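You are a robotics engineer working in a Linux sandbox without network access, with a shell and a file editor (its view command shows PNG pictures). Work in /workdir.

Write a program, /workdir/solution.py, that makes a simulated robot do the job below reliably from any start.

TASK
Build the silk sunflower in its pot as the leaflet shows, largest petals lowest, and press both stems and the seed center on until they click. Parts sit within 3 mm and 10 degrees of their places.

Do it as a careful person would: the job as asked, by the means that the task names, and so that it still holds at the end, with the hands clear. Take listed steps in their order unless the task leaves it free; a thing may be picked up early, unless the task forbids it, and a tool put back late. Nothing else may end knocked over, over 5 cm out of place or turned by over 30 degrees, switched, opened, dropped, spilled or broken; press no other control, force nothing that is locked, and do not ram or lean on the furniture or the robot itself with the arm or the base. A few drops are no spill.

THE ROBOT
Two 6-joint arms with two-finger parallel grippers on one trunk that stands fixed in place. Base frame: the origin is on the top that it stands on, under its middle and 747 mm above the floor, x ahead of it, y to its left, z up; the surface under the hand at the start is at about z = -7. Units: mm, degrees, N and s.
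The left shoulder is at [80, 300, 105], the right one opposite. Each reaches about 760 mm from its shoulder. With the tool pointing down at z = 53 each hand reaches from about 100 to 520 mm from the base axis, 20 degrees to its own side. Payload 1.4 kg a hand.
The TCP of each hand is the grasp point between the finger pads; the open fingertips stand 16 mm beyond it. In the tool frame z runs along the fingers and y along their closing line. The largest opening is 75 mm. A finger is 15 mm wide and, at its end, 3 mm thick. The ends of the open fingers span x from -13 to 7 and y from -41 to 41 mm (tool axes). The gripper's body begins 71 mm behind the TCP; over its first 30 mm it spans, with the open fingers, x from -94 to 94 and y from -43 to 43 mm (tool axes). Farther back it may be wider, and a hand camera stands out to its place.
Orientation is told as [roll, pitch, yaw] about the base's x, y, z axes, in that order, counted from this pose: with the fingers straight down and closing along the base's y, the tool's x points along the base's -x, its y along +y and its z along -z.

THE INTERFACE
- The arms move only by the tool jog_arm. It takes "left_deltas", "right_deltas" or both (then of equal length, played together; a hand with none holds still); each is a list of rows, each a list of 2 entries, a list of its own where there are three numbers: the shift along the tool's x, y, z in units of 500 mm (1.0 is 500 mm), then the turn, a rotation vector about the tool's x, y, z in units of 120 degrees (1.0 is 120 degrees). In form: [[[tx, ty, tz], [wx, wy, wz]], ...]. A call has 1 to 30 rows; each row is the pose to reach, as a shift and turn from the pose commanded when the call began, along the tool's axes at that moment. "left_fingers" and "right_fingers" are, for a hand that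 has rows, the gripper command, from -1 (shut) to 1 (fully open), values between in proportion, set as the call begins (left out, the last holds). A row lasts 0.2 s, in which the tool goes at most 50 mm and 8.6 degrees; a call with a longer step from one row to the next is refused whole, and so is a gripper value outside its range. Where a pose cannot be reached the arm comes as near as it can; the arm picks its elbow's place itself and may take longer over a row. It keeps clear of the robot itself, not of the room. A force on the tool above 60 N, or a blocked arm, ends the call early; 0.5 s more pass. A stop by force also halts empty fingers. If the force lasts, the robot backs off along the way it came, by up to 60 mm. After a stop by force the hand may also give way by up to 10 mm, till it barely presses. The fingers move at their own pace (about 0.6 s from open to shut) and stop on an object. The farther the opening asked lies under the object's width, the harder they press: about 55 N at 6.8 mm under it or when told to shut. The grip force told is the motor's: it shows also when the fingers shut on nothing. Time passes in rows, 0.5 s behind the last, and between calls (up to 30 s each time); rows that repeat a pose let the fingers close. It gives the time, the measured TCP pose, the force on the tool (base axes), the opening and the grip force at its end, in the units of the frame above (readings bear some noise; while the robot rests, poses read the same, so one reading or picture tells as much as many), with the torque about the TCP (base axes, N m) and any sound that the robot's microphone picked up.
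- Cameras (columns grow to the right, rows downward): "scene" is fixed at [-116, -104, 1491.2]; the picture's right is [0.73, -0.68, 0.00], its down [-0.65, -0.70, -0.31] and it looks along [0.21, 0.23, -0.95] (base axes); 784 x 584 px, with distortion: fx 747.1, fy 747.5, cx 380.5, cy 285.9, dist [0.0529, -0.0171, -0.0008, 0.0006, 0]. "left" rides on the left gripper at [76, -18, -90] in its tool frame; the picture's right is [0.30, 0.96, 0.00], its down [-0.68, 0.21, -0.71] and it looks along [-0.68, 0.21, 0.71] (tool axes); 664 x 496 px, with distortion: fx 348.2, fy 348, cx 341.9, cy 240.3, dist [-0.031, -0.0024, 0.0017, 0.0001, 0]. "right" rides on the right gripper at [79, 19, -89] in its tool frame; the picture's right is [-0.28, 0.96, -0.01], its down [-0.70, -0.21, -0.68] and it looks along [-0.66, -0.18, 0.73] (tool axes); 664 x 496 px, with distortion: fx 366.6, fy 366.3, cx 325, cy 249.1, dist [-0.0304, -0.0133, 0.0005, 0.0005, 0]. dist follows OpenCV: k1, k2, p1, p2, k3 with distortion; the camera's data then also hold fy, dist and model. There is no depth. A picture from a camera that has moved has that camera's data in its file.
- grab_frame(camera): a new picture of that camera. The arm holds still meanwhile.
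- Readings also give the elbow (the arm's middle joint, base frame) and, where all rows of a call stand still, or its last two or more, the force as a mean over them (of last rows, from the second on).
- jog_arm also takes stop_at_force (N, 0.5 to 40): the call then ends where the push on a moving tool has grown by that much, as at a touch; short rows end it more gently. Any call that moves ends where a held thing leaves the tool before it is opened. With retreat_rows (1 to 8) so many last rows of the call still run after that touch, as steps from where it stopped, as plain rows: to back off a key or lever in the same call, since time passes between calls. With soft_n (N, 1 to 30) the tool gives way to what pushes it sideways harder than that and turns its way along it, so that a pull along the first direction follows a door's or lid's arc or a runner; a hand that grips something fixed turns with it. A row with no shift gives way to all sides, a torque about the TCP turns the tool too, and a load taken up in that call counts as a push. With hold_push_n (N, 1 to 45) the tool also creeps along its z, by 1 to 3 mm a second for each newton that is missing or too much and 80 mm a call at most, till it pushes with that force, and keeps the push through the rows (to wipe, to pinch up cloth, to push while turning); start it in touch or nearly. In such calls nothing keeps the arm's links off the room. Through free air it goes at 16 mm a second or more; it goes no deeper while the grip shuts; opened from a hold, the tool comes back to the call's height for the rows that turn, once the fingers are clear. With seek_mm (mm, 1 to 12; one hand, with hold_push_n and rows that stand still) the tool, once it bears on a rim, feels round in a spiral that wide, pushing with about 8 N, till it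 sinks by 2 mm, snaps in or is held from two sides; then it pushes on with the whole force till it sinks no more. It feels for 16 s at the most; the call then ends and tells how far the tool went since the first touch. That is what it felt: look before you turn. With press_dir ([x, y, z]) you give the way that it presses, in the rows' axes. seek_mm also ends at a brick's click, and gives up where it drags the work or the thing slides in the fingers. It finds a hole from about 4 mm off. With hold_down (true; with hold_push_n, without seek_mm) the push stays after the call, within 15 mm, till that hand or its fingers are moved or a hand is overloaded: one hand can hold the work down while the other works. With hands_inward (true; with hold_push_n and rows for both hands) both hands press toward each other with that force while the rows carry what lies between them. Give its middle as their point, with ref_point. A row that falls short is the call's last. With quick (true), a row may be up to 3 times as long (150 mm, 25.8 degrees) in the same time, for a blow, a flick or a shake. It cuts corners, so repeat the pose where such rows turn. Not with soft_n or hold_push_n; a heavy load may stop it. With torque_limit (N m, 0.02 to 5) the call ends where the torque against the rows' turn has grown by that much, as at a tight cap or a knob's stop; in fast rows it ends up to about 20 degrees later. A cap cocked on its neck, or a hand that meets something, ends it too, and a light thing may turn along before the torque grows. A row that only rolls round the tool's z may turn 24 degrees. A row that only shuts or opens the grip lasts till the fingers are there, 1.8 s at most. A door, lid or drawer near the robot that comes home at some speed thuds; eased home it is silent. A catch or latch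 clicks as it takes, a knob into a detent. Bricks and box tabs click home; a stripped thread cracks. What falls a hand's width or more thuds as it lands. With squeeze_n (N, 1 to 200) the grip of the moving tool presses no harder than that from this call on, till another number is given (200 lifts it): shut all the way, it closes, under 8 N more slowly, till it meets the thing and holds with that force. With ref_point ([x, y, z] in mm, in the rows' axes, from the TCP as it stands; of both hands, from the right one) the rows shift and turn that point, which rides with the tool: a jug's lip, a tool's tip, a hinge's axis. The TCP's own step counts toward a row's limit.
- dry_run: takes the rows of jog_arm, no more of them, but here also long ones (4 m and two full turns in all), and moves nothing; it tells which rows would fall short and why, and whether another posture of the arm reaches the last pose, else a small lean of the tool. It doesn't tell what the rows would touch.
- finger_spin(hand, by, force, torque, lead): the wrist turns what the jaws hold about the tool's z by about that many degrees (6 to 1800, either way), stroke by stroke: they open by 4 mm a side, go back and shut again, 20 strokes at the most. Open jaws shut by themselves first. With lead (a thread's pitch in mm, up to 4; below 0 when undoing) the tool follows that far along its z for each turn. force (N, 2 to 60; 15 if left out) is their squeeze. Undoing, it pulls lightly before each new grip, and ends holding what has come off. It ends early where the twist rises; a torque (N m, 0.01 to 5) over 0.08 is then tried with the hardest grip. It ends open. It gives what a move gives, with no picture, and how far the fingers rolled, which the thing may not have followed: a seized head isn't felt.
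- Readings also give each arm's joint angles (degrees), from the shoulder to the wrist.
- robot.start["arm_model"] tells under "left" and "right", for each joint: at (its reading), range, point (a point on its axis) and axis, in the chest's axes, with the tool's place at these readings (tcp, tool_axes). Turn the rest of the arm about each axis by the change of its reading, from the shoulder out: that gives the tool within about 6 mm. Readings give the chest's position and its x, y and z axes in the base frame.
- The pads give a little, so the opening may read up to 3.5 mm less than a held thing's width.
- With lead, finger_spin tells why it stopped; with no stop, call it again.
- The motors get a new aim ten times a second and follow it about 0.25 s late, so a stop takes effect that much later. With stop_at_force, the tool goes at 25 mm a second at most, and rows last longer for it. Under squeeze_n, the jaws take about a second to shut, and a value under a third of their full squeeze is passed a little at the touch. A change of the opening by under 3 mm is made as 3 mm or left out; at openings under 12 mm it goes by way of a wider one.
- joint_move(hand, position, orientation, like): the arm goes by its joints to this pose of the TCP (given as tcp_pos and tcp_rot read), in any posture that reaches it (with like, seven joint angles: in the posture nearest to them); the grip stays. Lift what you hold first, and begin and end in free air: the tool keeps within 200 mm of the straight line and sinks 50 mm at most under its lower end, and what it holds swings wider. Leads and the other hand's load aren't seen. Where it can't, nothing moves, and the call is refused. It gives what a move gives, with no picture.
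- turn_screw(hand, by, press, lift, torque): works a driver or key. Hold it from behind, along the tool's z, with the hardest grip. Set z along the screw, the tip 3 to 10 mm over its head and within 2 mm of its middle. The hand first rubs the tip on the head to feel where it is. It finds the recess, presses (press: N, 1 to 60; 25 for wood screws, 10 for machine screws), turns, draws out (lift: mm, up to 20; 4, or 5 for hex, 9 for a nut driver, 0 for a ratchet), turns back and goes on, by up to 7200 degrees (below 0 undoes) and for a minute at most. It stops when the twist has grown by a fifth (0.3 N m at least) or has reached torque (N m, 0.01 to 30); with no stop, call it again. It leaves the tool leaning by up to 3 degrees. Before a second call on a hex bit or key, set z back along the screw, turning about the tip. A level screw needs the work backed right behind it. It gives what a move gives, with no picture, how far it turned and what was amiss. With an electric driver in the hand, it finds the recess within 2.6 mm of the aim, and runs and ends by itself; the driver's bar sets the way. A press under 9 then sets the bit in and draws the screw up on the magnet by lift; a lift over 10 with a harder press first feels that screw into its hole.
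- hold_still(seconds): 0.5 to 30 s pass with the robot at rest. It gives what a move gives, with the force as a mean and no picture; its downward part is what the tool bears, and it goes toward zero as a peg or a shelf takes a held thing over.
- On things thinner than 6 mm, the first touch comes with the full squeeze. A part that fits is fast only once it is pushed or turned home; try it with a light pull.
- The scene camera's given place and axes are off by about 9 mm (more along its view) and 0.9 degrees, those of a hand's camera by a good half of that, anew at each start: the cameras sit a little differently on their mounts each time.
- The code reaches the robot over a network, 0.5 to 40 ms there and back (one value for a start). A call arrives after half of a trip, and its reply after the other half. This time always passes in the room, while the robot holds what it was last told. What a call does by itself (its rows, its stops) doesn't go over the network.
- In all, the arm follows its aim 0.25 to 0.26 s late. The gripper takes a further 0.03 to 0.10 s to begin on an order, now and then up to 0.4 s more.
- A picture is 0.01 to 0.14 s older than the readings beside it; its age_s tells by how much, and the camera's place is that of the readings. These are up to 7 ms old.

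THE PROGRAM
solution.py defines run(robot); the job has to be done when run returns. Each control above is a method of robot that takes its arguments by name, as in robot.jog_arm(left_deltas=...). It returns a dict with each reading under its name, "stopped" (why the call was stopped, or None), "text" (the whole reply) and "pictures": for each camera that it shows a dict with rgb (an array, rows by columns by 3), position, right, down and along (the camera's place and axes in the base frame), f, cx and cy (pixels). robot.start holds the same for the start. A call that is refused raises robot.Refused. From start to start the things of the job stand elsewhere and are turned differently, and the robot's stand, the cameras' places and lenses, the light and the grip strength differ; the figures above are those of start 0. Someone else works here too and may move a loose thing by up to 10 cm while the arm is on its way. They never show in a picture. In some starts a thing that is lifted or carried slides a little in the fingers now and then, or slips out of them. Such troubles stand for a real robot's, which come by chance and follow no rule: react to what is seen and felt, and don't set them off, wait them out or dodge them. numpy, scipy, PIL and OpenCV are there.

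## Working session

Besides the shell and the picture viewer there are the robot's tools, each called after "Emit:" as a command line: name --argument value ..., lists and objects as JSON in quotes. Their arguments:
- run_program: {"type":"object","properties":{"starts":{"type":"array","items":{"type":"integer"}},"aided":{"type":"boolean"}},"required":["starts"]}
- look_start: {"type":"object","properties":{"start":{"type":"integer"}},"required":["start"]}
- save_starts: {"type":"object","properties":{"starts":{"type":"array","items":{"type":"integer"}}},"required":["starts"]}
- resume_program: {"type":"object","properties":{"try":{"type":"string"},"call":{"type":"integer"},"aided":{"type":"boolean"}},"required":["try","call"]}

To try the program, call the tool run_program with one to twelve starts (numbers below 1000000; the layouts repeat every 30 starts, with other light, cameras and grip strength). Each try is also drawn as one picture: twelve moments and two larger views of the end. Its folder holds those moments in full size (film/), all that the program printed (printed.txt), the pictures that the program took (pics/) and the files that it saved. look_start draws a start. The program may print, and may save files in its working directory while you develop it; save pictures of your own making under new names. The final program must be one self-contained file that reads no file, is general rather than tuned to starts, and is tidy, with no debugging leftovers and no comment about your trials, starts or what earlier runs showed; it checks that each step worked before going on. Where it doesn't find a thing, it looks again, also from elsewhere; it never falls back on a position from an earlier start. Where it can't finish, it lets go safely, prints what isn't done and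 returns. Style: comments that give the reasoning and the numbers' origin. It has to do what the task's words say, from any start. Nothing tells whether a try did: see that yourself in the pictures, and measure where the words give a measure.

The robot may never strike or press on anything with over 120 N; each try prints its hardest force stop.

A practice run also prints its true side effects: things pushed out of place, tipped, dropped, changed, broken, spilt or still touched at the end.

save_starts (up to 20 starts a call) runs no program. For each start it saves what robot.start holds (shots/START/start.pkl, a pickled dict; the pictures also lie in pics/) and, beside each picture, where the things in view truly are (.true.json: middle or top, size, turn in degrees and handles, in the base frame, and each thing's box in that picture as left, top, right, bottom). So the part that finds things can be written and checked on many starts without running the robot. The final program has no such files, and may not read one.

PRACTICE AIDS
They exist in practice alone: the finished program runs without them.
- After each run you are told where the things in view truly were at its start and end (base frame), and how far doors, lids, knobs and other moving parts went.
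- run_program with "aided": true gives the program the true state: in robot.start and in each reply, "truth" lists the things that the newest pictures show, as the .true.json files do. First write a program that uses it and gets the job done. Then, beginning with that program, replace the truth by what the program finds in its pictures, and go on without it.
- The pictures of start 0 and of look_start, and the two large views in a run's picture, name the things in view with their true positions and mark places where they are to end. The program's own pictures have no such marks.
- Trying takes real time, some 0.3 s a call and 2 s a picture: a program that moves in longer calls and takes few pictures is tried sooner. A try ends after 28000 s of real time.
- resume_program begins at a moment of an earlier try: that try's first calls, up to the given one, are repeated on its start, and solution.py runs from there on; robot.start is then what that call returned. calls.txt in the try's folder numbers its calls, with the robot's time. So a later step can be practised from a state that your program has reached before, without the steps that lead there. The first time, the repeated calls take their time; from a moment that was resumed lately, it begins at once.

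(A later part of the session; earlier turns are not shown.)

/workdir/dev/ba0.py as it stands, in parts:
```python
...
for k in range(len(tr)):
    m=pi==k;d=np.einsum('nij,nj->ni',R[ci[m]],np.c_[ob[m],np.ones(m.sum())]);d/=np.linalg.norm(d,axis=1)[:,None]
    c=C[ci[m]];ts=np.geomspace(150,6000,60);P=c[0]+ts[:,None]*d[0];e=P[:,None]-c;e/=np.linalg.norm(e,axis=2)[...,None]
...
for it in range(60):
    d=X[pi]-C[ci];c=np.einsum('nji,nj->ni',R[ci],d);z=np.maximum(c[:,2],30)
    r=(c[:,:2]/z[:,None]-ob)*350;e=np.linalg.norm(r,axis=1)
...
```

```bash
mkdir -p /workdir/dev/src; cd /workdir/dev/src; cat > 10_math.py <<'E'
import cv2
import numpy as np
from scipy import ndimage, sparse
from scipy.optimize import least_squares
from scipy.spatial.transform import Rotation

UP = np.array([0.0, 0.0, 1.0])
TOOL_DOWN = np.diag([-1.0, 1.0, -1.0])  # tool axes at roll = pitch = yaw = 0


class Trouble(Exception):
    """A step did not work out; the message says what was seen or felt."""


def turn(degrees):
    """Rotation matrix (or matrices) of a rotation vector in degrees."""
    return Rotation.from_rotvec(np.radians(np.asarray(degrees, float))).as_matrix()


def turn_of(matrix):
    return np.degrees(Rotation.from_matrix(matrix).as_rotvec())


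def unit(v):
    return v / np.maximum(np.linalg.norm(v, axis=-1, keepdims=True), 1e-9)


def norm(v):
    return np.linalg.norm(v, axis=-1)


def wrap(degrees):
    return (degrees + 180.0) % 360.0 - 180.0


def level(bearing):
    """Level unit vector(s) at a bearing in degrees."""
    a = np.radians(bearing)
    return np.stack([np.cos(a), np.sin(a), 0 * a], -1)


def bearing_of(v):
    return np.degrees(np.arctan2(v[1], v[0]))


def at_height(p, z):
    return np.array([p[0], p[1], z], float)


def tool_axes(yaw, lean):
    """Fingers swung from straight down toward the bearing `yaw`; the closing line stays level."""
    return turn([0, 0, yaw]) @ turn([0, -lean, 0]) @ TOOL_DOWN


E
cat > 20_kin.py <<'E'
# ---------------------------------------------------------------------------------------------
# Arm geometry. Lengths and ranges are those of robot.start["arm_model"], turned to the posture
# with the upper arm upright and the tool pointing down. The left arm mirrors the right one.
# ---------------------------------------------------------------------------------------------
SIDES = {"left": 1.0, "right": -1.0}
REAL_JOINTS = [0, 1, 3, 4, 5, 6]  # the third of the seven readings is a dummy
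UPRIGHT = np.array([0.0, 0.0, 90.0, 90.0, 90.0, 0.0])
RANGES = np.array([[-148, 173], [-88, 118], [2, 175], [-88, 88], [2, 178], [-118, 118]], float)
LINKS = np.array([[0, 0, 64], [20, 0, 41], [0, 0, 264], [245, 0, 60], [0, 0, -74], [0, 0, 0]], float)
WRIST_TO_TCP = np.array([44.0, 0.0, 166.3])  # tool axes
FINGER_END = 16.0  # the fingertips stand this far beyond the TCP


def foot_of(side):
    return np.array([60.0, 300.0 * side, 0.0])


def chain(side, q):
    """Joint origins, joint axes, link frames and the tool pose for rows of joint angles."""
    q = np.atleast_2d(q)
    axes = np.array([[0, 0, -side], [0, 1, 0], [0, 1, 0], [0, 1, 0], [side, 0, 0], [0, 0, side]], float)
    p, R = np.tile(foot_of(side), (len(q), 1)), np.eye(3)[None]
    origins, frames = [], []
    for link, axis, angle in zip(LINKS, axes, (q - UPRIGHT).T):
        p = p + R @ link
        R = R @ turn(angle[:, None] * axis)
        origins.append(p)
        frames.append(R)
    origins, frames = np.stack(origins, 1), np.stack(frames, 1)
    R = R @ TOOL_DOWN
    return origins, np.einsum("nkij,kj->nki", frames, axes), frames, p + R @ WRIST_TO_TCP, R


def forward(side, q):
    p, R = chain(side, q)[3:]
    return (p[0], R[0]) if np.ndim(q) == 1 else (p, R)


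def inverse(side, p, R):
    """Joint angles with the elbow up, or None. Axes 5 and 6 cross in the arm's plane."""
    wrist = p - R @ WRIST_TO_TCP - foot_of(side)
    heading = bearing_of(wrist)
    M = turn([0, 0, -heading]) @ R @ TOOL_DOWN
    pitch, swing, roll = np.arctan2(M[0, 2], M[2, 2]), -np.arcsin(M[1, 2]), np.arctan2(M[1, 0], M[1, 1])
    shoulder, upper, fore, drop = LINKS[0] + LINKS[1], LINKS[2, 2], LINKS[3], -LINKS[4, 2]
    out = np.hypot(wrist[0], wrist[1]) - shoulder[0] + drop * np.sin(pitch)
    high = wrist[2] - shoulder[2] + drop * np.cos(pitch)
    span = np.hypot(out, high)
    cosine = (upper ** 2 + span ** 2 - fore @ fore) / (2 * upper * span)
    if abs(cosine) > 1:
        return None
    lift = np.arctan2(out, high) - np.arccos(cosine)
    slope = np.arctan2(fore[2], fore[0]) - np.arctan2(high - upper * np.cos(lift), out - upper * np.sin(lift))
    return UPRIGHT + np.r_[-side * heading,
                           np.degrees([lift, slope - lift, pitch - slope, side * swing, side * roll])]


def joint_room(q):
    """Degrees left to the nearest joint stop."""
    return -np.inf if q is None else min((q - RANGES[:, 0]).min(), (RANGES[:, 1] - q).min())


def jacobian(side, q, point=None):
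    """Shift of a point (mm) and turn of the tool (degrees) for one degree of each joint."""
    origins, axes, _, p, _ = chain(side, q)
    lever = (p[0] if point is None else point) - origins[0]
    return np.vstack([np.radians(np.cross(axes[0], lever)).T, axes[0].T])


def gravity_torque(side, q):
    """Torque of the arm's own weight at each joint (N m), from rough link masses."""
    origins, axes, _, _, R = chain(side, q)
    masses = [(1.4, 1, origins[:, 1:3].mean(1)), (1.0, 2, origins[:, 2:4].mean(1)),
              (0.5, 3, origins[:, 4]), (0.9, 5, origins[:, 4] + R @ [5.0, 0.0, 70.0])]
    torque = np.zeros(origins.shape[:2])
    for kg, last, middle in masses:
        moment = np.cross((middle[:, None] - origins) / 1000, -9.8 * kg * UP)
        torque[:, :last + 1] += (moment * axes).sum(2)[:, :last + 1]
    return torque if np.ndim(q) > 1 else torque[0]


E
cat > 30_room.py <<'E'
# ---------------------------------------------------------------------------------------------
# Keeping clear: the arm is a set of balls, everything else a few simple solids.
# ---------------------------------------------------------------------------------------------
class Post:
    """An upright cylinder."""

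    def __init__(self, place, radius, low, high):
        self.place, self.radius, self.low, self.high = np.array(place[:2], float), radius, low, high

    def distance(self, points):
        out = norm(points[..., :2] - self.place) - self.radius
        over = np.maximum(points[..., 2] - self.high, self.low - points[..., 2])
        return np.hypot(np.maximum(out, 0), np.maximum(over, 0)) + np.minimum(np.maximum(out, over), 0)


class Box:
    def __init__(self, middle, axes, half):
        self.middle, self.axes, self.half = np.array(middle, float), axes, np.array(half, float)

    def distance(self, points):
        out = np.abs((points - self.middle) @ self.axes) - self.half
        return norm(np.maximum(out, 0)) + np.minimum(out.max(-1), 0)


class Balls:
    def __init__(self, middles, radii):
        self.middles, self.radii = middles, radii

    def distance(self, points):
        square = (points ** 2).sum(-1)[..., None] - 2 * points @ self.middles.T + (self.middles ** 2).sum(1)
        return (np.sqrt(np.maximum(square, 0)) - self.radii).min(-1)


# The robot's own fixed parts: the mast between the arms, the arms' feet and foot plates.
STAND = ([Post([0, 0], 52, -20, 130), Post([-15, 0], 40, 130, 900)]
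         + [Post(foot_of(side), 48, -20, 135) for side in SIDES.values()]
         + [Box(foot_of(side) + [0, 0, 8], np.eye(3), [38, 102, 16]) for side in SIDES.values()])

# Rows of x, y, z, radius in the tool frame. A finger's y counts outward from its pad.
FINGER_BALLS = np.array([[0, 1.5, 12, 4], [-2, 2, 5, 6], [-4, 3, -4, 8], [-8, 5, -16, 12], [-4, 9, -33, 13],
                         [-22, 8, -30, 13], [-4, 15, -54, 17], [-30, 13, -52, 18], [-60, 13, -62, 18]], float)
BODY_BALLS = np.array([[x, y, -82, 20] for x in (-12, -44, -76) for y in (-28, 0, 28)]
                      + [[-44, 0, z, 33] for z in (-105, -135, -165)] + [[0, 0, -112, 12], [25, 0, -108, 12],
                                                                         [50, 0, -104, 14]], float)
CAMERA_RADIUS = 21.0
TIP_BALLS = 6  # the first balls of a hand: the fingertips, which are meant to touch things


def hand_balls(opening, camera):
    fingers = np.stack([(FINGER_BALLS + [0, opening / 2, 0, 0]) * [1, sign, 1, 1] for sign in (1, -1)], 1)
    return np.vstack([fingers.reshape(-1, 4), BODY_BALLS, np.r_[camera + [6, 0, -6], CAMERA_RADIUS]])


def arm_balls(side, q, hand):
    """Middles (postures, balls, 3) and radii: the hand's balls, then wrist, forearm and upper arm."""
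    origins, _, frames, p, R = chain(side, q)
    middles = [p[:, None] + hand[:, :3] @ R.transpose(0, 2, 1),
               (origins[:, 4] + frames[:, 3] @ [65.0, 0, 0])[:, None], origins[:, 3:4]]
    radii = [hand[:, 3], [40, 45]]
    for start, end, first in ((2, 3, 0.0), (1, 2, 0.4)):
        share = np.linspace(first, 0.85, 5)[:, None]
        middles.append(origins[:, start, None] * (1 - share) + origins[:, end, None] * share)
        radii.append(np.full(5, 42.0))
    return np.concatenate(middles, 1), np.concatenate(radii)


def clearance(side, q, hand, solids, table, skip=0):
    """Least gap (mm) for each posture, leaving out the hand's first `skip` balls."""
    middles, radii = arm_balls(side, q, hand)
    count = len(hand)
    own = norm(middles[:, :count, None] - middles[:, None, -5:]) - radii[:count, None] - radii[-5:]
    gaps = [own.min((1, 2)) + 10]  # the upper arm is slimmer than its balls
    middles, radii = middles[:, skip:-5], radii[skip:-5]
    gaps.append((middles[..., 2] - table - radii).min(1))
    gaps += [(solid.distance(middles) - radii).min(1) for solid in solids]
    return np.min(gaps, 0)


# How far (mm) the hand moves for one degree of each joint, roughly; spaces the checks on a path.
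JOINT_STRIDE = np.array([7.0, 7.0, 6.5, 4.0, 3.0, 2.0])


def between(a, b, stride):
    count = int(norm((b - a) * JOINT_STRIDE) / stride) + 2
    return a + np.linspace(0, 1, count)[:, None] * (b - a)


def find_path(start, goal, gap_at, margin, rng):
    """Joint waypoints that keep `margin`; near an end that has less, as much as that end has."""
    ends = np.array([start, goal])
    end_gaps = np.minimum(gap_at(ends), margin) - 2

    def free(a, b):
        q = between(a, b, 12)
        away = norm((q[:, None] - ends) * JOINT_STRIDE)
        return bool(np.all(gap_at(q) >= np.minimum((end_gaps + 0.15 * away).min(1), margin)))

    if free(start, goal):
        return [goal]
    low = np.maximum(np.minimum(start, goal) - [25, 45, 45, 40, 10, 10], RANGES[:, 0] + 6)
    high = np.minimum(np.maximum(start, goal) + [25, 10, 25, 25, 10, 10], RANGES[:, 1] - 6)
    trees = [[[start]], [[goal]]]  # each node is kept as its way from the root
    for attempt in range(1500):
        grown, other = trees[attempt % 2], trees[1 - attempt % 2]
        aim = rng.uniform(low, high)
        way = min(grown, key=lambda w: norm((w[-1] - aim) * JOINT_STRIDE))
        step = aim - way[-1]
        node = way[-1] + step * min(1.0, rng.uniform(40, 250) / norm(step * JOINT_STRIDE))
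        if not upright_enough(node) or not free(way[-1], node):
            continue
        grown.append(way + [node])
        for meet in sorted(other, key=lambda w: norm((w[-1] - node) * JOINT_STRIDE))[:2]:
            if free(node, meet[-1]):
                path = way + [node] + meet[::-1]
                return straighten(path[::-1] if attempt % 2 else path, free)
    raise Trouble("no clear way for the arm")


def upright_enough(q):
    """The fingers point down or ahead, and the wrist stays in front of the arm's foot."""
    return -15 < 180 - q[1:4].sum() < 70 and (chain(1.0, q * [0, 1, 1, 1, 1, 1])[0][0, 4, 0] > 120)


def straighten(path, free):
    out, here = [], 0
    while here < len(path) - 1:
        here = next(k for k in range(len(path) - 1, here, -1) if k == here + 1 or free(path[here], path[k]))
        out.append(path[here])
    return out


E
cat > 40_arm.py <<'E'
# ---------------------------------------------------------------------------------------------
# One arm: what its readings mean, and how to bring it somewhere.
# ---------------------------------------------------------------------------------------------
# A link lies at its motor's reading plus an offset (new at each start), a sag under the arm's
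# weight and half the gear play behind the last motion. Sag and play come from camera fits.
SAG = np.array([0.0, 0.08, 0.08, 0.25, 0.25, 0.0])  # degrees per N m
PLAY = np.array([0.155, 0.0, 0.0, 0.0, 0.06, 0.06])  # degrees; weight holds joints 2 to 4 to one side
FULL_OPENING = 75.0
ROW_MM, ROW_DEGREES = 32.0, 7.0  # well under the limits of 50 mm and 8.6 degrees


class Arm:
    def __init__(self, rig, name):
        self.rig, self.name, self.side = rig, name, SIDES[name]
        self.offset, self.sag, self.play = np.zeros(6), SAG.copy(), np.zeros(6)
        self.reading = None
        self.opening = FULL_OPENING  # as last ordered
        self.load = np.zeros((0, 4))  # balls round what is held, tool frame
        self.note(rig.robot.start)
        self.command = p, R = forward(self.side, self.reading)
        picture = rig.robot.start["pictures"][name]
        self.told_mount = R.T @ (picture["position"] - p), R.T @ camera_axes(picture)
        self.mount = self.told_mount

    def note(self, reply):
        """Merge the rounded pose and joint readings, and follow the play in the gears."""
        name = self.name
        q = np.array(reply[name + "_joint angles"], float)[REAL_JOINTS]
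        p, R = forward(self.side, q)
        told = Rotation.from_euler("xyz", reply[name + "_tcp_rot"], degrees=True).as_matrix() @ TOOL_DOWN
        misfit = np.r_[reply[name + "_tcp_pos"] - p, turn_of(told @ R.T), np.zeros(6)]
        q = q + np.linalg.lstsq(np.vstack([jacobian(self.side, q), np.eye(6)]), misfit, rcond=None)[0]
        if self.reading is not None:
            self.play = np.clip(self.play - (q - self.reading), -PLAY, PLAY)
        self.reading = q
        self.force = np.array(reply[name + "_force"], float)
        self.width = float(reply[name + "_gripper_width"])

    def true_joints(self, reading, play=0.0):
        return reading + self.offset + self.sag * gravity_torque(self.side, reading) + play

    def reading_for(self, q):
        return 2 * q - self.true_joints(q)

    @property
    def q(self):
        return self.true_joints(self.reading, self.play)

    @property
    def pose(self):
        return forward(self.side, self.q)

    def solve(self, p, R, room=3.0):
        """True joint angles for a tool pose, or None if the motors would be near a stop."""
        q = inverse(self.side, p, R)
        return q if q is not None and joint_room(self.reading_for(q)) >= room else None

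    def heading(self, point):
        return bearing_of(point - foot_of(self.side))

    def hand(self, opening=None):
        opening = max(self.width, self.opening) if opening is None else opening
        return np.vstack([hand_balls(opening, self.mount[0]), self.load])

    def solid(self):
        middles, radii = arm_balls(self.side, self.q, self.hand())
        return Balls(middles[0], radii + 10)

    def send(self, poses, opening=None, **options):
        """Command tool poses (as the motors read them), 30 rows at most; True if all were reached."""
        p0, R0 = self.command
        rows = [[list(R0.T @ (p - p0) / 500), list(turn_of(R0.T @ R) / 120)] for p, R in poses]
        if opening is not None:
            self.opening = opening
            options[self.name + "_fingers"] = float(np.clip(2 * opening / FULL_OPENING - 1, -1, 1))
        reply = self.rig.note(self.rig.robot.jog_arm(**{self.name + "_deltas": rows}, **options))
        done = not reply["stopped"] and "out of reach" not in reply["text"]
        self.command = poses[-1] if done else forward(self.side, self.reading)
        return done

    def follow(self, path, speed=1.0, opening=None):
        """Go through true joint waypoints, easing in and out, and come to rest."""
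        corners = [inverse(self.side, *self.command)] + [self.reading_for(q) for q in path]
        fine = np.vstack([between(a, b, 3) for a, b in zip(corners, corners[1:])])
        p, R = forward(self.side, fine)
        turned = norm(turn_of(R[1:] @ R[:-1].transpose(0, 2, 1)))
        effort = np.r_[0, np.cumsum(np.maximum(norm(np.diff(p, axis=0)) / ROW_MM, turned / ROW_DEGREES))] / speed
        count = int(effort[-1]) + 3
        pace = np.minimum(np.minimum(np.arange(count) + 0.7, np.arange(count)[::-1] + 0.5) / 2, 1)
        pace = np.r_[pace[:count // 2], np.ones(int(np.ceil(max(effort[-1] - pace.sum(), 0)))), pace[count // 2:]]
        marks = np.cumsum(pace) / pace.sum() * effort[-1]
        rows = np.stack([np.interp(marks, effort, joint) for joint in fine.T], 1)
        poses = list(zip(*forward(self.side, np.vstack([rows, rows[-1]]))))
        for first in range(0, len(poses), 30):
            if not self.send(poses[first:first + 30], opening if first == 0 else None):
                raise Trouble("the %s arm was stopped on its way" % self.name)
        # Friction leaves the tool to either side of its command, so over many free moves the
        # readings also tell where the command lies.
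        (p, R), (p1, R1) = self.command, forward(self.side, self.reading)
        self.command = p + 0.1 * (p1 - p), turn(0.1 * turn_of(R1 @ R.T)) @ R

    def gap_at(self, q, opening=None, without=(), skip=0):
        solids = self.rig.solids(self, without)
        return clearance(self.side, q, self.hand(opening), solids, self.rig.table, skip)

    def travel(self, q, opening=None, margin=25.0):
        """Go to a posture round whatever is in the way."""
        widest = max(self.width, self.opening, opening or 0)
        hand, solids = self.hand(widest), self.rig.solids(self)
        path = find_path(self.q, q, lambda x: clearance(self.side, x, hand, solids, self.rig.table), margin,
                         self.rig.rng)
        self.follow(path, opening=opening)

    def line(self, p, R=None, speed=0.5, opening=None):
        """Go straight to a true tool pose."""
        p0, R0 = self.pose
        swing = np.zeros(3) if R is None else turn_of(R @ R0.T)
        shares = np.linspace(0, 1, int(max(norm(p - p0) / 10, norm(swing) / 5)) + 2)[1:]
        path = [self.solve(p0 + s * (p - p0), turn(s * swing) @ R0, 0.5) for s in shares]
        if any(q is None for q in path):
            raise Trouble("the %s arm cannot reach along a line" % self.name)
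        self.follow(path, speed, opening)

    def fingers(self, opening, squeeze=None, rows=5):
        options = {} if squeeze is None else {"squeeze_n": squeeze}
        self.send([self.command] * rows, opening, **options)

    def look(self):
        picture = self.rig.robot.grab_frame(camera=self.name)["pictures"][self.name]
        return View(picture, self)


E
cat > 50_view.py <<'E'
# ---------------------------------------------------------------------------------------------
# Pictures
# ---------------------------------------------------------------------------------------------
def camera_axes(picture):
    u, _, v = np.linalg.svd(np.array([picture["right"], picture["down"], picture["along"]], float).T)
    return u @ v


class View:
    """A picture with its lens and its camera's place; for a hand camera, the calibrated place."""

    def __init__(self, picture, arm=None):
        self.rgb = np.ascontiguousarray(picture["rgb"][..., :3], np.uint8)
        self.focal = np.array([picture["f"], picture.get("fy", picture["f"])], float)
        self.centre = np.array([picture["cx"], picture["cy"]], float)
        self.dist = np.array(picture.get("dist", np.zeros(5)), float)
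        self.place, self.axes = np.array(picture["position"], float), camera_axes(picture)
        self.arm = arm
        if arm is not None:
            R = self.axes @ arm.told_mount[1].T
            self.reading = inverse(arm.side, self.place - R @ arm.told_mount[0], R)
            self.play, self.width = arm.play.copy(), arm.width
            self.relocate()

    def relocate(self):
        arm = self.arm
        self.tool = p, R = forward(arm.side, arm.true_joints(self.reading, self.play))
        self.place, self.axes = p + R @ arm.mount[0], R @ arm.mount[1]

    def bend(self, xy):
        k1, k2, p1, p2, k3 = self.dist
        x, y = xy[..., 0], xy[..., 1]
        r2 = np.minimum(x * x + y * y, 2.5)  # the polynomial folds back far outside the picture
        k = 1 + r2 * (k1 + r2 * (k2 + r2 * k3))
        return np.stack([x * k + 2 * p1 * x * y + p2 * (r2 + 2 * x * x),
                         y * k + 2 * p2 * x * y + p1 * (r2 + 2 * y * y)], -1)

    def pixels(self, points):
        c = (points - self.place) @ self.axes
        return self.bend(c[..., :2] / np.maximum(c[..., 2:], 1e-3 * norm(c)[..., None])) * self.focal + self.centre

    def flat(self, pixels):
        """Where a pinhole camera with unit focal length would show these pixels."""
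        seen = (np.asarray(pixels, float) - self.centre) / self.focal
        xy = seen
        for _ in range(6):
            xy = xy + seen - self.bend(xy)
        return xy

    def rays(self, pixels):
        xy = self.flat(pixels)
        return unit(np.concatenate([xy, np.ones_like(xy[..., :1])], -1) @ self.axes.T)

    def on_level(self, pixels, z):
        rays = self.rays(pixels)
        return self.place + rays * ((z - self.place[2]) / np.minimum(rays[..., 2:], -1e-3))

    def inside(self, pixels, border=2):
        high = np.array(self.rgb.shape[1::-1]) - 1 - border
        return np.all((pixels >= border) & (pixels <= high), -1)

    def zoom(self, point):
        """Pixels per mm at a point."""
        return self.focal[0] / max((point - self.place) @ self.axes[:, 2], 1.0)


E
cat > 60_calib.py <<'E'
# ---------------------------------------------------------------------------------------------
# Calibration. The readings are off by degrees, the fits are a millimetre wide. So each start
# begins with pictures from many postures; the joint offsets and the cameras' mounts are those
# that make the same specks (leaflet, parts, room) line up in all of them.
# ---------------------------------------------------------------------------------------------
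# Spreads of the unknowns: joint offsets (degrees), mount shift (mm), mount turn (degrees), sag.
SPREAD = np.array([1.6] * 6 + [4.0] * 3 + [0.5] * 3 + [1e-3, 0.02, 0.02, 0.05, 0.05, 1e-3])


def speck_tracks(views):
    """Specks seen in three or more views: view numbers, speck numbers, pinhole coordinates."""
    sift = cv2.SIFT_create(1100, contrastThreshold=0.02)
    found = []
    for view in views:
        keys, looks = sift.detectAndCompute(cv2.cvtColor(view.rgb, cv2.COLOR_RGB2GRAY), None)
        if looks is None:
            keys, looks = [], np.ones((0, 128), np.float32)
        pixels = np.array([key.pt for key in keys]).reshape(-1, 2) - 0.25  # SIFT's doubling shifts them
        found.append((view.flat(pixels), np.sqrt(looks / np.maximum(looks.sum(1, keepdims=True), 1))))
    parent = {}

    def root(node):
        while parent.setdefault(node, node) != node:
            node = parent[node]
        return node

    for i, (xy_i, looks_i) in enumerate(found):
        for j, (xy_j, looks_j) in enumerate(found[:i]):
            if min(len(xy_i), len(xy_j)) < 20:
                continue
            apart = np.sqrt(np.maximum(2 - 2 * looks_i @ looks_j.T, 0))
            best, two = apart.argmin(1), np.partition(apart, 1, axis=1)
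            good = (two[:, 0] < 0.75 * two[:, 1]) & (apart.argmin(0)[best] == np.arange(len(best)))
            good &= norm(xy_i - xy_j[best]) > 0.01  # specks on the fingers ride along
            good = np.flatnonzero(good)
            if len(good) < 16:
                continue
            _, agree = cv2.findEssentialMat(xy_i[good], xy_j[best[good]], np.eye(3), cv2.USAC_ACCURATE,
                                            0.999, 0.8 / views[i].focal[0])
            if agree is not None and agree.sum() >= 14:
                for k in good[agree[:, 0] > 0]:
                    parent[root((i, k))] = root((j, best[k]))
    tracks = {}
    for node in parent:
        tracks.setdefault(root(node), []).append(node)
    tracks = [t for t in tracks.values() if len({i for i, _ in t}) == len(t) >= 3]
    if len(tracks) < 100:
        raise Trouble("too few specks to calibrate the arms")
    return (np.array([i for t in tracks for i, _ in t]), np.repeat(np.arange(len(tracks)), list(map(len, tracks))),
            np.array([found[i][0][k] for t in tracks for i, k in t]))


def cross_matrix(v):
    return np.cross(np.eye(3), v[..., None, :])


def calibrate(arms, views, tracks=None):
    """Bundle adjustment. Sets the arms' offsets and mounts; gives the well-seen specks' places."""
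    which, speck, seen = tracks or speck_tracks(views)
    size, count = len(SPREAD), speck[-1] + 1
    owner = np.array([arms.index(view.arm) for view in views])
    readings, plays = np.array([v.reading for v in views]), np.array([v.play for v in views])
    focal = np.array([view.focal[0] for view in views])[which, None]

    def cameras(x):
        places, axes = np.zeros((len(views), 3)), np.zeros((len(views), 3, 3))
        for k, (arm, part) in enumerate(zip(arms, x)):
            arm.offset, arm.sag = part[:6].copy(), SAG + part[12:]
            arm.mount = arm.told_mount[0] + part[6:9], turn(part[9:12]) @ arm.told_mount[1]
            mine = owner == k
            p, R = forward(arm.side, arm.true_joints(readings[mine], plays[mine]))
            places[mine], axes[mine] = p + R @ arm.mount[0], R @ arm.mount[1]
        return places, axes

    def by_speck(values):
        return np.add.reduceat(values, np.searchsorted(speck, np.arange(count)))

    x = np.zeros((len(arms), size))
    places, axes = cameras(x)
    # First guess: the depth along a speck's first ray at which its other rays pass nearest.
    rays = unit(np.einsum("nij,nj->ni", axes[which], np.c_[seen, np.ones(len(seen))]))
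    first = np.searchsorted(speck, np.arange(count))
    tries = places[which[first], None] + np.geomspace(150, 5000, 40)[:, None] * rays[first, None]
    misses = by_speck(norm(unit(tries[speck] - places[which, None]) - rays[:, None]))
    points = tries[np.arange(count), misses.argmin(1)]

    for step in range(45):
        moves = []
        for k in range(size):
            nudged = cameras(x + 1e-3 * np.eye(size)[k])
            moves.append(np.c_[nudged[0] - places, np.radians(turn_of(nudged[1] @ axes.transpose(0, 2, 1)))] / 1e-3)
        moves = np.stack(moves, -1)
        sight = points[speck] - places[which]
        c = np.einsum("nji,nj->ni", axes[which], sight)
        depth = np.maximum(c[:, 2:], 30)
        error = (c[:, :2] / depth - seen) * focal
        # Wrong matches lose their say as the tolerance shrinks from 25 px to the specks' own noise.
        weight = 1 / np.sqrt(1 + (norm(error) / max(0.5, 25 * 0.82 ** step)) ** 2) / 0.6
        lens = np.concatenate([np.tile(np.eye(2), (len(c), 1, 1)), -(c[:, :2] / depth)[..., None]], 2)
        d_point = (weight[:, None] * focal / depth)[..., None] * lens @ axes[which].transpose(0, 2, 1)
        d_own = np.concatenate([-d_point, d_point @ cross_matrix(sight)], 2) @ moves[which]
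        d_arms = np.concatenate([d_own * (owner[which] == k)[:, None, None] for k in range(len(arms))], 2)
        misfit = (error * weight[:, None])[..., None]
        damping = (3 / norm(points - places.mean(0)))[:, None, None] ** 2 * np.eye(3)
        inverse_point = np.linalg.inv(by_speck(d_point.transpose(0, 2, 1) @ d_point) + damping)
        mixed, pull = by_speck(d_arms.transpose(0, 2, 1) @ d_point), by_speck(d_point.transpose(0, 2, 1) @ misfit)
        prior, flat = np.tile(SPREAD, len(arms)) ** -2.0, d_arms.reshape(-1, x.size)
        normal = flat.T @ flat + np.diag(prior) - (mixed @ inverse_point @ mixed.transpose(0, 2, 1)).sum(0)
        slope = flat.T @ misfit.ravel() + prior * x.ravel() - (mixed @ inverse_point @ pull).sum(0)[:, 0]
        change = -np.linalg.solve(normal, slope)
        points -= (inverse_point @ (pull + mixed.transpose(0, 2, 1) @ change[:, None]))[..., 0]
        x += change.reshape(x.shape)
        places, axes = cameras(x)

    for view in views:
        view.relocate()
    good = norm(error) < 1.5
    if min(good[owner[which] == k].sum() for k in range(len(arms))) < 300:
        raise Trouble("the pictures do not agree well enough to calibrate the arms")
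    spread = np.sqrt(np.trace(inverse_point, axis1=1, axis2=2))
    DEBUG.update(x=x, cov=np.linalg.inv(normal), err=norm(error), which=which)
    return points[(by_speck(good.astype(int)) >= 3) & (spread < 5)]


E
cat > 70_rig.py <<'E'
class Rig:
    """Both arms and what is known of the table."""

    def __init__(self, robot):
        self.robot, self.rng = robot, np.random.default_rng(0)
        self.table = 0.0
        self.things = {}  # name: solids to keep clear of
        self.sounds = ""
        self.arms = []
        self.arms = [Arm(self, name) for name in SIDES]

    def note(self, reply):
        for arm in self.arms:
            arm.note(reply)
        return reply

    def other(self, arm):
        return self.arms[1 - self.arms.index(arm)]

    def solids(self, arm, without=()):
        return (STAND + [self.other(arm).solid()]
                + [solid for name, solids in self.things.items() if name not in without for solid in solids])

    def scene(self):
        return View(self.robot.grab_frame(camera="scene")["pictures"]["scene"])


E
cd /workdir; cat > dev/devkit.py <<'E'
import pickle, json, time
DEBUG = {}
class Tap:
    """records every call"""
    def __init__(s, robot): s.r=robot; s.start=robot.start; s.Refused=robot.Refused; s.log=[('start',{},robot.start,'')]; s.tag=''
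    def __getattr__(s, name):
        f=getattr(s.r,name)
        def call(**kw):
            rep=f(**kw); s.log.append((name,kw,rep,s.tag)); return rep
        return call
    def save(s):
        pickle.dump(s.log,open('log.pkl','wb'))
def truth_solids(rig):
    T=rig.robot.start['truth']; rig.table=[t for t in T if 'planter' in t['name']][0]['foot_top_z'][0]
    for k,t in enumerate(T):
        c=np.array(t['centre']);sz=np.array(t['size']);R=turn([0,0,t['yaw']])
        if t['name']=='leaflet':
            rig.things['leaflet']=[Box(c-R[:,1]*32,R@turn([-27,0,0]),[sz[0]/2+5,12,sz[2]*.57]),Box(c+R[:,1]*32,R@turn([27,0,0]),[sz[0]/2+5,12,sz[2]*.57])]
        elif t['name']=='stem block': rig.things[k]=[Box(c,R,sz/2)]
        else: rig.things[k]=[Post(c,sz[0]/2,*t['foot_top_z'])]
    return T
E
cat > dev/build.sh <<'E'
#!/bin/bash
cd /workdir; cat dev/devkit.py dev/src/[1-8]*.py $1 > solution.py
E
chmod +x dev/build.sh
cat > dev/e2.py <<'E'
def view_posture(arm,target,yaw,lean,rise,back,rig,margin=14):
    p=target+rise*UP-back*level(yaw)
    q=arm.solve(p,tool_axes(yaw,lean),5)
    return q if q is not None and arm.gap_at(q,75)[0]>margin else None
def run(robot):
    robot=Tap(robot); rig=Rig(robot); T=truth_solids(rig); rng=np.random.default_rng(2)
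    try:
        park=lambda a:a.solve(foot_of(a.side)+250*level(a.side*50.)+230*UP,tool_axes(a.side*50,28))
        for a in rig.arms:
            p,R=a.pose; a.line(p-40*level(a.heading(p))+50*UP,tool_axes(a.heading(p),10)); a.travel(park(a))
        robot.tag='scene';rig.scene()
        views=[]
        C=np.array([570,-50,120.])
        for a in rig.arms:
            n=0;robot.tag='cal'
            while n<16:
                p=np.array([rng.uniform(170,380),rng.uniform(-400,400),rng.uniform(150,320)])
                if a.side*p[1]<-120: continue
                y=bearing_of(C-p)+rng.uniform(-35,35)
                q=a.solve(p,tool_axes(y,rng.uniform(-5,50))@turn([rng.uniform(-20,20),0,rng.uniform(-30,30)]),6)
                if q is None or a.gap_at(q)[0]<45: continue
                a.travel(q,margin=40); views.append(a.look()); n+=1
            a.travel(park(a),margin=40)
        pts=calibrate(rig.arms,views); print(DEBUG['x'].round(2),np.median(DEBUG['err']))
        for a in rig.arms:
            for t in T:
                if t['name'] in('leaflet','stem block'): continue
                c=at_height(t['centre'],t['foot_top_z'][1]); 
                if 'stem' in t['name']: c[2]-=25
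                if norm(c-foot_of(a.side))>(480 if 'stem' in t['name'] or 'planter' in t['name'] else min(660,norm(c-foot_of(-a.side)))): continue
                n=0;robot.tag=t['name']
                for k in range(200):
                    q=view_posture(a,c,a.heading(c)+rng.uniform(-45,45),rng.uniform(0,45),rng.uniform(25,55),rng.uniform(-10,40),rig)
                    if q is None: continue
                    try: a.travel(q)
                    except Trouble as e: print(t['name'],e); continue
                    a.look(); n+=1
                    if n==3: break
            a.travel(park(a))
        robot.tag='scene';rig.scene()
    finally: robot.save()
E
dev/build.sh dev/e2.py
```

```text
(no output)
```

Emit:
run_program --starts '[0,1]' --aided true

```text
start 0: the program ran to its end; ended at 247 s after 146 calls; force stops 0; side effects: none; picture: runs/010_start0/film.png
truly, at the start (base frame, mm): weighted cream planter middle [311.0, 184.0, 25.0], turned 102.0 degrees; red bow collar middle [172.0, 135.0, 0.0], turned 174.0 degrees; silk leaf middle [395.0, 7.0, 0.0], turned 168.0 degrees; silk leaf middle [254.0, -167.0, 0.0], turned 46.0 degrees; green calyx middle [607.0, 273.0, -3.0], turned -117.0 degrees; large petal ring middle [272.0, 389.0, -2.0], turned -112.0 degrees; middle petal ring middle [49.0, 658.0, -1.0], turned -124.0 degrees; small petal ring middle [460.0, 552.0, -3.0], turned 92.0 degrees; long lower stem middle [281.0, 74.0, 45.0], turned -127.0 degrees; thick upper stem middle [345.0, 87.0, 42.0], turned 120.0 degrees; brown seed center middle [385.0, -263.0, 2.0], turned -175.0 degrees; stem block middle [313.0, 81.0, 9.0], turned -79.0 degrees; leaflet middle [601.0, -70.0, 119.0], turned -81.0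 degrees
truly, at the end (base frame, mm): weighted cream planter middle [311.0, 184.0, 25.0], turned 102.0 degrees; red bow collar middle [172.0, 135.0, 0.0], turned 174.0 degrees; silk leaf middle [395.0, 7.0, 0.0], turned 168.0 degrees; silk leaf middle [254.0, -167.0, 0.0], turned 46.0 degrees; green calyx middle [607.0, 273.0, -3.0], turned -117.0 degrees; large petal ring middle [272.0, 389.0, -2.0], turned -112.0 degrees; middle petal ring middle [49.0, 658.0, -1.0], turned -124.0 degrees; small petal ring middle [460.0, 552.0, -3.0], turned 92.0 degrees; long lower stem middle [281.0, 74.0, 45.0], turned -127.0 degrees; thick upper stem middle [345.0, 87.0, 42.0], turned 120.0 degrees; brown seed center middle [385.0, -263.0, 2.0], turned -175.0 degrees
[[-0.76  0.71  0.86 -0.88 -1.83  2.05 -2.13  3.44  0.26 -0.44  0.51 -0.3
   0.   -0.04 -0.11  0.    0.3   0.  ]
 [ 0.49  0.4   0.26 -1.75  1.03 -0.25 -4.86  4.6   5.79 -0.06  0.03 -0.2
   0.   -0.02  0.05 -0.02  0.23  0.  ]] 0.35694118865280966

start 1: the program ran to its end; ended at 231 s after 146 calls; force stops 0; side effects: none; picture: runs/010_start1/film.png
truly, at the start (base frame, mm): weighted cream planter middle [143.0, -56.0, 25.0], turned -31.0 degrees; red bow collar middle [328.0, 44.0, -1.0], turned -39.0 degrees; silk leaf middle [335.0, -237.0, -1.0], turned 169.0 degrees; silk leaf middle [286.0, -465.0, -1.0], turned -6.0 degrees; green calyx middle [466.0, 204.0, -5.0], turned -40.0 degrees; large petal ring middle [261.0, 241.0, -4.0], turned -120.0 degrees; middle petal ring middle [508.0, 479.0, -3.0], turned 178.0 degrees; small petal ring middle [279.0, 490.0, -4.0], turned -23.0 degrees; long lower stem middle [301.0, -128.0, 46.0], turned 67.0 degrees; thick upper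 stem middle [365.0, -156.0, 44.0], turned 63.0 degrees; brown seed center middle [392.0, -302.0, 1.0], turned -74.0 degrees; stem block middle [333.0, -142.0, 9.0], turned -113.0 degrees; leaflet middle [586.0, -197.0, 121.0], turned -96.0 degrees
truly, at the end (base frame, mm): weighted cream planter middle [143.0, -56.0, 25.0], turned -31.0 degrees; red bow collar middle [328.0, 44.0, -1.0], turned -39.0 degrees; silk leaf middle [335.0, -237.0, -1.0], turned 169.0 degrees; silk leaf middle [286.0, -465.0, -1.0], turned -6.0 degrees; green calyx middle [466.0, 204.0, -5.0], turned -40.0 degrees; large petal ring middle [261.0, 241.0, -4.0], turned -120.0 degrees; middle petal ring middle [508.0, 479.0, -3.0], turned 178.0 degrees; small petal ring middle [279.0, 490.0, -4.0], turned -23.0 degrees; long lower stem middle [301.0, -128.0, 46.0], turned 67.0 degrees; thick upper stem middle [365.0, -156.0, 44.0], turned 63.0 degrees; brown seed center middle [392.0, -302.0, 1.0], turned -74.0 degrees; stem block middle [333.0, -142.0, 9.0], turned -113.0 degrees
[[ 0.37 -0.01  1.13  1.75  1.55 -0.87  0.62  0.58  1.28  0.42  0.35  0.06
   0.   -0.03 -0.1   0.07  0.57 -0.  ]
 [ 0.15  0.94 -0.58  2.04 -0.36  1.75  2.77  3.22  4.9   0.13 -0.26  0.07
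   0.   -0.09  0.   -0.31  0.21  0.  ]] 0.39688687576483633
```

Emit:
run_program --starts '[5,9,12,14,25,27]' --aided true

```text
start 5: the program ran to its end; ended at 240 s after 141 calls; force stops 0; side effects: none; picture: runs/011_start5/film.png
truly, at the start (base frame, mm): weighted cream planter middle [288.0, 319.0, 33.0], turned 45.0 degrees; red bow collar middle [404.0, -155.0, 7.0], turned 24.0 degrees; silk leaf middle [195.0, -50.0, 7.0], turned -129.0 degrees; silk leaf middle [393.0, 82.0, 7.0], turned -100.0 degrees; green calyx middle [188.0, 632.0, 4.0], turned 146.0 degrees; large petal ring middle [331.0, 496.0, 5.0], turned -84.0 degrees; middle petal ring middle [22.0, 511.0, 6.0], turned 144.0 degrees; small petal ring middle [627.0, 597.0, 5.0], turned -30.0 degrees; long lower stem middle [219.0, 153.0, 53.0], turned -71.0 degrees; thick upper stem middle [284.0, 169.0, 50.0], turned -117.0 degrees; brown seed center middle [320.0, -62.0, 10.0], turned -67.0 degrees; stem block middle [252.0, 161.0, 17.0], turned -77.0 degrees; leaflet middle [562.0, 110.0, 126.0], turned -92.0 degrees
truly, at the end (base frame, mm): weighted cream planter middle [288.0, 319.0, 33.0], turned 45.0 degrees; red bow collar middle [404.0, -155.0, 7.0], turned 24.0 degrees; silk leaf middle [195.0, -50.0, 7.0], turned -129.0 degrees; silk leaf middle [393.0, 82.0, 7.0], turned -100.0 degrees; green calyx middle [188.0, 632.0, 4.0], turned 146.0 degrees; large petal ring middle [331.0, 496.0, 5.0], turned -84.0 degrees; middle petal ring middle [22.0, 511.0, 6.0], turned 144.0 degrees; small petal ring middle [627.0, 597.0, 5.0], turned -30.0 degrees; long lower stem middle [219.0, 153.0, 53.0], turned -71.0 degrees; thick upper stem middle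 [284.0, 169.0, 50.0], turned -117.0 degrees; brown seed center middle [320.0, -62.0, 10.0], turned -67.0 degrees; stem block middle [252.0, 161.0, 17.0], turned -77.0 degrees
[[ 1.26  0.15 -0.49 -0.73  1.61  0.63 -3.72 -0.01  4.9  -0.25 -0.05 -0.04
   0.   -0.03  0.   -0.06  0.41 -0.  ]
 [-0.58  0.78 -0.41  1.27  0.2   0.04  1.22  6.52  7.02 -0.41 -0.3  -0.22
   0.   -0.07  0.03 -0.14 -0.04  0.  ]] 0.36021099538108425

start 9: the program ran to its end; ended at 249 s after 147 calls; force stops 0; side effects: none; picture: runs/011_start9/film.png
truly, at the start (base frame, mm): weighted cream planter middle [299.0, 207.0, 32.0], turned -121.0 degrees; red bow collar middle [395.0, -63.0, 6.0], turned -160.0 degrees; silk leaf middle [125.0, -22.0, 6.0], turned -169.0 degrees; silk leaf middle [308.0, -298.0, 6.0], turned 163.0 degrees; green calyx middle [528.0, 368.0, 2.0], turned -80.0 degrees; large petal ring middle [318.0, 416.0, 5.0], turned -106.0 degrees; middle petal ring middle [134.0, 502.0, 5.0], turned 49.0 degrees; small petal ring middle [608.0, 485.0, 3.0], turned -107.0 degrees; long lower stem middle [350.0, 47.0, 51.0], turned 179.0 degrees; thick upper stem middle [416.0, 41.0, 49.0], turned 95.0 degrees; brown seed center middle [155.0, 122.0, 8.0], turned 137.0 degrees; stem block middle [383.0, 44.0, 15.0], turned -94.0 degrees; leaflet middle [589.0, -70.0, 125.0], turned -107.0 degrees
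truly, at the end (base frame, mm): weighted cream planter middle [299.0, 207.0, 32.0], turned -121.0 degrees; red bow collar middle [395.0, -63.0, 6.0], turned -160.0 degrees; silk leaf middle [125.0, -22.0, 6.0], turned -169.0 degrees; silk leaf middle [308.0, -298.0, 6.0], turned 163.0 degrees; green calyx middle [528.0, 368.0, 2.0], turned -80.0 degrees; large petal ring middle [318.0, 416.0, 5.0], turned -106.0 degrees; middle petal ring middle [134.0, 502.0, 5.0], turned 49.0 degrees; small petal ring middle [608.0, 485.0, 3.0], turned -107.0 degrees; long lower stem middle [350.0, 47.0, 51.0], turned 179.0 degrees; thick upper stem middle [416.0, 41.0, 49.0], turned 95.0 degrees; brown seed center middle [155.0, 122.0, 8.0], turned 137.0 degrees
[[ 0.78  0.4  -0.37 -4.95  1.06  6.48  1.42  2.78 -5.88 -0.1  -0.18 -0.73
   0.   -0.04  0.03 -0.23  0.31  0.  ]
 [-1.02 -0.02  0.31 -3.91 -0.06  0.18  7.31  4.65 -3.02 -0.16  0.08 -0.12
   0.   -0.03  0.03 -0.08  0.23 -0.  ]] 0.4233121652403044
brown seed center the left arm was stopped on its way

start 12: the program ran to its end; ended at 275 s after 160 calls; force stops 0; side effects: none; picture: runs/011_start12/film.png
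truly, at the start (base frame, mm): weighted cream planter middle [175.0, 70.0, 28.0], turned -176.0 degrees; red bow collar middle [61.0, -138.0, 2.0], turned 72.0 degrees; silk leaf middle [219.0, -94.0, 2.0], turned 40.0 degrees; silk leaf middle [338.0, -246.0, 2.0], turned -125.0 degrees; green calyx middle [463.0, 244.0, -2.0], turned 137.0 degrees; large petal ring middle [309.0, 253.0, -1.0], turned -74.0 degrees; middle petal ring middle [109.0, 596.0, 0.0], turned 2.0 degrees; small petal ring middle [621.0, 370.0, -1.0], turned -18.0 degrees; long lower stem middle [306.0, 20.0, 48.0], turned 92.0 degrees; thick upper stem middle [367.0, -7.0, 45.0], turned -158.0 degrees; brown seed center middle [283.0, -340.0, 4.0], turned -123.0 degrees; leaflet middle [529.0, -62.0, 130.0], turned -88.0 degrees; stem block middle [336.0, 7.0, 11.0], turned -114.0 degrees
truly, at the end (base frame, mm): red bow collar middle [61.0, -138.0, 2.0], turned 72.0 degrees; silk leaf middle [219.0, -94.0, 2.0], turned 40.0 degrees; silk leaf middle [338.0, -246.0, 2.0], turned -125.0 degrees; large petal ring middle [309.0, 253.0, -1.0], turned -74.0 degrees; middle petal ring middle [109.0, 596.0, 0.0], turned 2.0 degrees; small petal ring middle [621.0, 370.0, -1.0], turned -18.0 degrees; long lower stem middle [306.0, 20.0, 48.0], turned 92.0 degrees; thick upper stem middle [367.0, -7.0, 45.0], turned -158.0 degrees; brown seed center middle [283.0, -340.0, 4.0], turned -123.0 degrees
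[[-0.13  0.28 -0.27  0.55  0.2   2.3   3.49 -2.52 -2.91  0.41  0.57 -0.15
   0.   -0.05 -0.02 -0.01  0.46 -0.  ]
 [ 0.28  0.32 -0.35 -0.31  0.35 -0.85  3.14  3.07 -8.04  0.55 -0.38 -0.17
   0.   -0.05  0.03 -0.08  0.03  0.  ]] 0.3274821741328391
red bow collar the right arm was stopped on its way

start 14: the program ran to its end; ended at 245 s after 142 calls; force stops 0; side effects: none; picture: runs/011_start14/film.png
truly, at the start (base frame, mm): weighted cream planter middle [264.0, 260.0, 29.0], turned -133.0 degrees; red bow collar middle [219.0, -198.0, 2.0], turned -118.0 degrees; silk leaf middle [169.0, -16.0, 2.0], turned 73.0 degrees; silk leaf middle [377.0, 19.0, 2.0], turned 14.0 degrees; green calyx middle [571.0, 564.0, -1.0], turned 137.0 degrees; large petal ring middle [367.0, 440.0, 0.0], turned -98.0 degrees; middle petal ring middle [111.0, 465.0, 1.0], turned 98.0 degrees; small petal ring middle [306.0, 816.0, 0.0], turned 19.0 degrees; long lower stem middle [365.0, 128.0, 49.0], turned -169.0 degrees; thick upper stem middle [433.0, 132.0, 46.0], turned -166.0 degrees; brown seed center middle [220.0, 112.0, 5.0], turned -156.0 degrees; stem block middle [399.0, 130.0, 12.0], turned -86.0 degrees; leaflet middle [592.0, 75.0, 126.0], turned -95.0 degrees
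truly, at the end (base frame, mm): weighted cream planter middle [264.0, 260.0, 29.0], turned -133.0 degrees; red bow collar middle [219.0, -198.0, 2.0], turned -118.0 degrees; silk leaf middle [169.0, -16.0, 2.0], turned 73.0 degrees; silk leaf middle [377.0, 19.0, 2.0], turned 14.0 degrees; green calyx middle [571.0, 564.0, -1.0], turned 137.0 degrees; large petal ring middle [367.0, 440.0, 0.0], turned -98.0 degrees; middle petal ring middle [111.0, 465.0, 1.0], turned 98.0 degrees; small petal ring middle [306.0, 816.0, 0.0], turned 19.0 degrees; long lower stem middle [365.0, 128.0, 49.0], turned -169.0 degrees; thick upper stem middle [433.0, 132.0, 46.0], turned -166.0 degrees; brown seed center middle [220.0, 112.0, 5.0], turned -156.0 degrees
[[ 0.43  1.03 -0.56  1.55  0.63 -2.63 -9.02  2.49 11.65 -0.37  0.09  0.21
   0.   -0.07  0.02 -0.07  0.36  0.  ]
 [-0.26  0.62  0.06  1.82 -0.37 -1.08 -0.91  1.5   4.32  0.65  0.34 -0.16
   0.   -0.05  0.    0.    0.35 -0.  ]] 0.370965391342883

start 25: the program ran to its end; ended at 250 s after 142 calls; force stops 0; side effects: none; picture: runs/011_start25/film.png
truly, at the start (base frame, mm): weighted cream planter middle [322.0, 280.0, 27.0], turned -157.0 degrees; red bow collar middle [116.0, -129.0, 1.0], turned -158.0 degrees; silk leaf middle [237.0, 52.0, 1.0], turned 39.0 degrees; silk leaf middle [286.0, -67.0, 1.0], turned 3.0 degrees; green calyx middle [534.0, 495.0, -2.0], turned -62.0 degrees; large petal ring middle [272.0, 492.0, -1.0], turned -60.0 degrees; middle petal ring middle [29.0, 588.0, 0.0], turned -177.0 degrees; small petal ring middle [405.0, 796.0, -1.0], turned 49.0 degrees; long lower stem middle [366.0, 164.0, 47.0], turned 134.0 degrees; thick upper stem middle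 [433.0, 162.0, 45.0], turned 135.0 degrees; brown seed center middle [405.0, -149.0, 4.0], turned 22.0 degrees; stem block middle [399.0, 163.0, 11.0], turned -92.0 degrees; leaflet middle [601.0, 104.0, 137.0], turned -90.0 degrees
truly, at the end (base frame, mm): weighted cream planter middle [322.0, 280.0, 27.0], turned -157.0 degrees; red bow collar middle [116.0, -129.0, 1.0], turned -158.0 degrees; silk leaf middle [237.0, 52.0, 1.0], turned 39.0 degrees; silk leaf middle [286.0, -67.0, 1.0], turned 3.0 degrees; green calyx middle [534.0, 495.0, -2.0], turned -62.0 degrees; large petal ring middle [272.0, 492.0, -1.0], turned -60.0 degrees; middle petal ring middle [29.0, 588.0, 0.0], turned -177.0 degrees; small petal ring middle [405.0, 796.0, -1.0], turned 49.0 degrees; long lower stem middle [366.0, 164.0, 47.0], turned 134.0 degrees; thick upper stem middle [433.0, 162.0, 45.0], turned 135.0 degrees; brown seed center middle [405.0, -149.0, 4.0], turned 22.0 degrees; stem block middle [399.0, 163.0, 11.0], turned -92.0 degrees
[[ 3.30e-01  2.00e-01 -1.90e-01  9.60e-01 -5.00e-02 -4.38e+00 -4.86e+00
   1.37e+00  1.31e+00  8.00e-02 -0.00e+00  4.10e-01  0.00e+00 -4.00e-02
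   1.00e-02 -2.00e-02  2.10e-01  0.00e+00]
 [-8.40e-01  3.00e-01  8.00e-02  1.26e+00 -2.33e+00 -3.02e+00  3.03e+00
   4.59e+00 -1.27e+01 -5.00e-02 -3.50e-01 -4.40e-01  0.00e+00 -5.00e-02
   3.00e-02 -1.10e-01  9.00e-02  0.00e+00]] 0.39254976590402163

start 27: the program ran to its end; ended at 253 s after 149 calls; force stops 0; side effects: none; picture: runs/011_start27/film.png
truly, at the start (base frame, mm): weighted cream planter middle [147.0, -41.0, 32.0], turned 80.0 degrees; red bow collar middle [255.0, -504.0, 6.0], turned -43.0 degrees; silk leaf middle [287.0, 43.0, 6.0], turned 163.0 degrees; silk leaf middle [217.0, -240.0, 6.0], turned -57.0 degrees; green calyx middle [610.0, 110.0, 3.0], turned -77.0 degrees; large petal ring middle [272.0, 172.0, 4.0], turned -100.0 degrees; middle petal ring middle [87.0, 516.0, 5.0], turned -1.0 degrees; small petal ring middle [487.0, 226.0, 4.0], turned 34.0 degrees; long lower stem middle [251.0, -155.0, 51.0], turned 178.0 degrees; thick upper stem middle [317.0, -157.0, 49.0], turned -33.0 degrees; brown seed center middle [109.0, -165.0, 9.0], turned 1.0 degrees; leaflet middle [558.0, -258.0, 123.0], turned -89.0 degrees; stem block middle [284.0, -156.0, 16.0], turned -92.0 degrees
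truly, at the end (base frame, mm): weighted cream planter middle [147.0, -41.0, 32.0], turned 80.0 degrees; red bow collar middle [255.0, -504.0, 6.0], turned -43.0 degrees; silk leaf middle [217.0, -240.0, 6.0], turned -57.0 degrees; green calyx middle [610.0, 110.0, 3.0], turned -77.0 degrees; large petal ring middle [272.0, 172.0, 4.0], turned -100.0 degrees; middle petal ring middle [87.0, 516.0, 5.0], turned -1.0 degrees; small petal ring middle [487.0, 226.0, 4.0], turned 34.0 degrees; long lower stem middle [251.0, -155.0, 51.0], turned 178.0 degrees; thick upper stem middle [317.0, -157.0, 49.0], turned -33.0 degrees; brown seed center middle [109.0, -165.0, 9.0], turned 1.0 degrees; stem block middle [284.0, -156.0, 16.0], turned -92.0 degrees; leaflet middle [558.0, -258.0, 123.0], turned -89.0 degrees
[[-0.61  0.59 -0.22  0.85  0.4  -1.82  8.09 -2.1  -7.59  0.24 -0.09  0.21
   0.   -0.04 -0.04 -0.04  0.29 -0.  ]
 [ 0.98  0.3  -0.75 -0.9   0.91  2.86 -3.32  5.08 -3.44 -0.83  0.27  0.1
   0.   -0.05  0.08 -0.15  0.11  0.  ]] 0.3343600464953387
brown seed center the right arm was stopped on its way
brown seed center the right arm was stopped on its way
brown seed center the right arm was stopped on its way
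```

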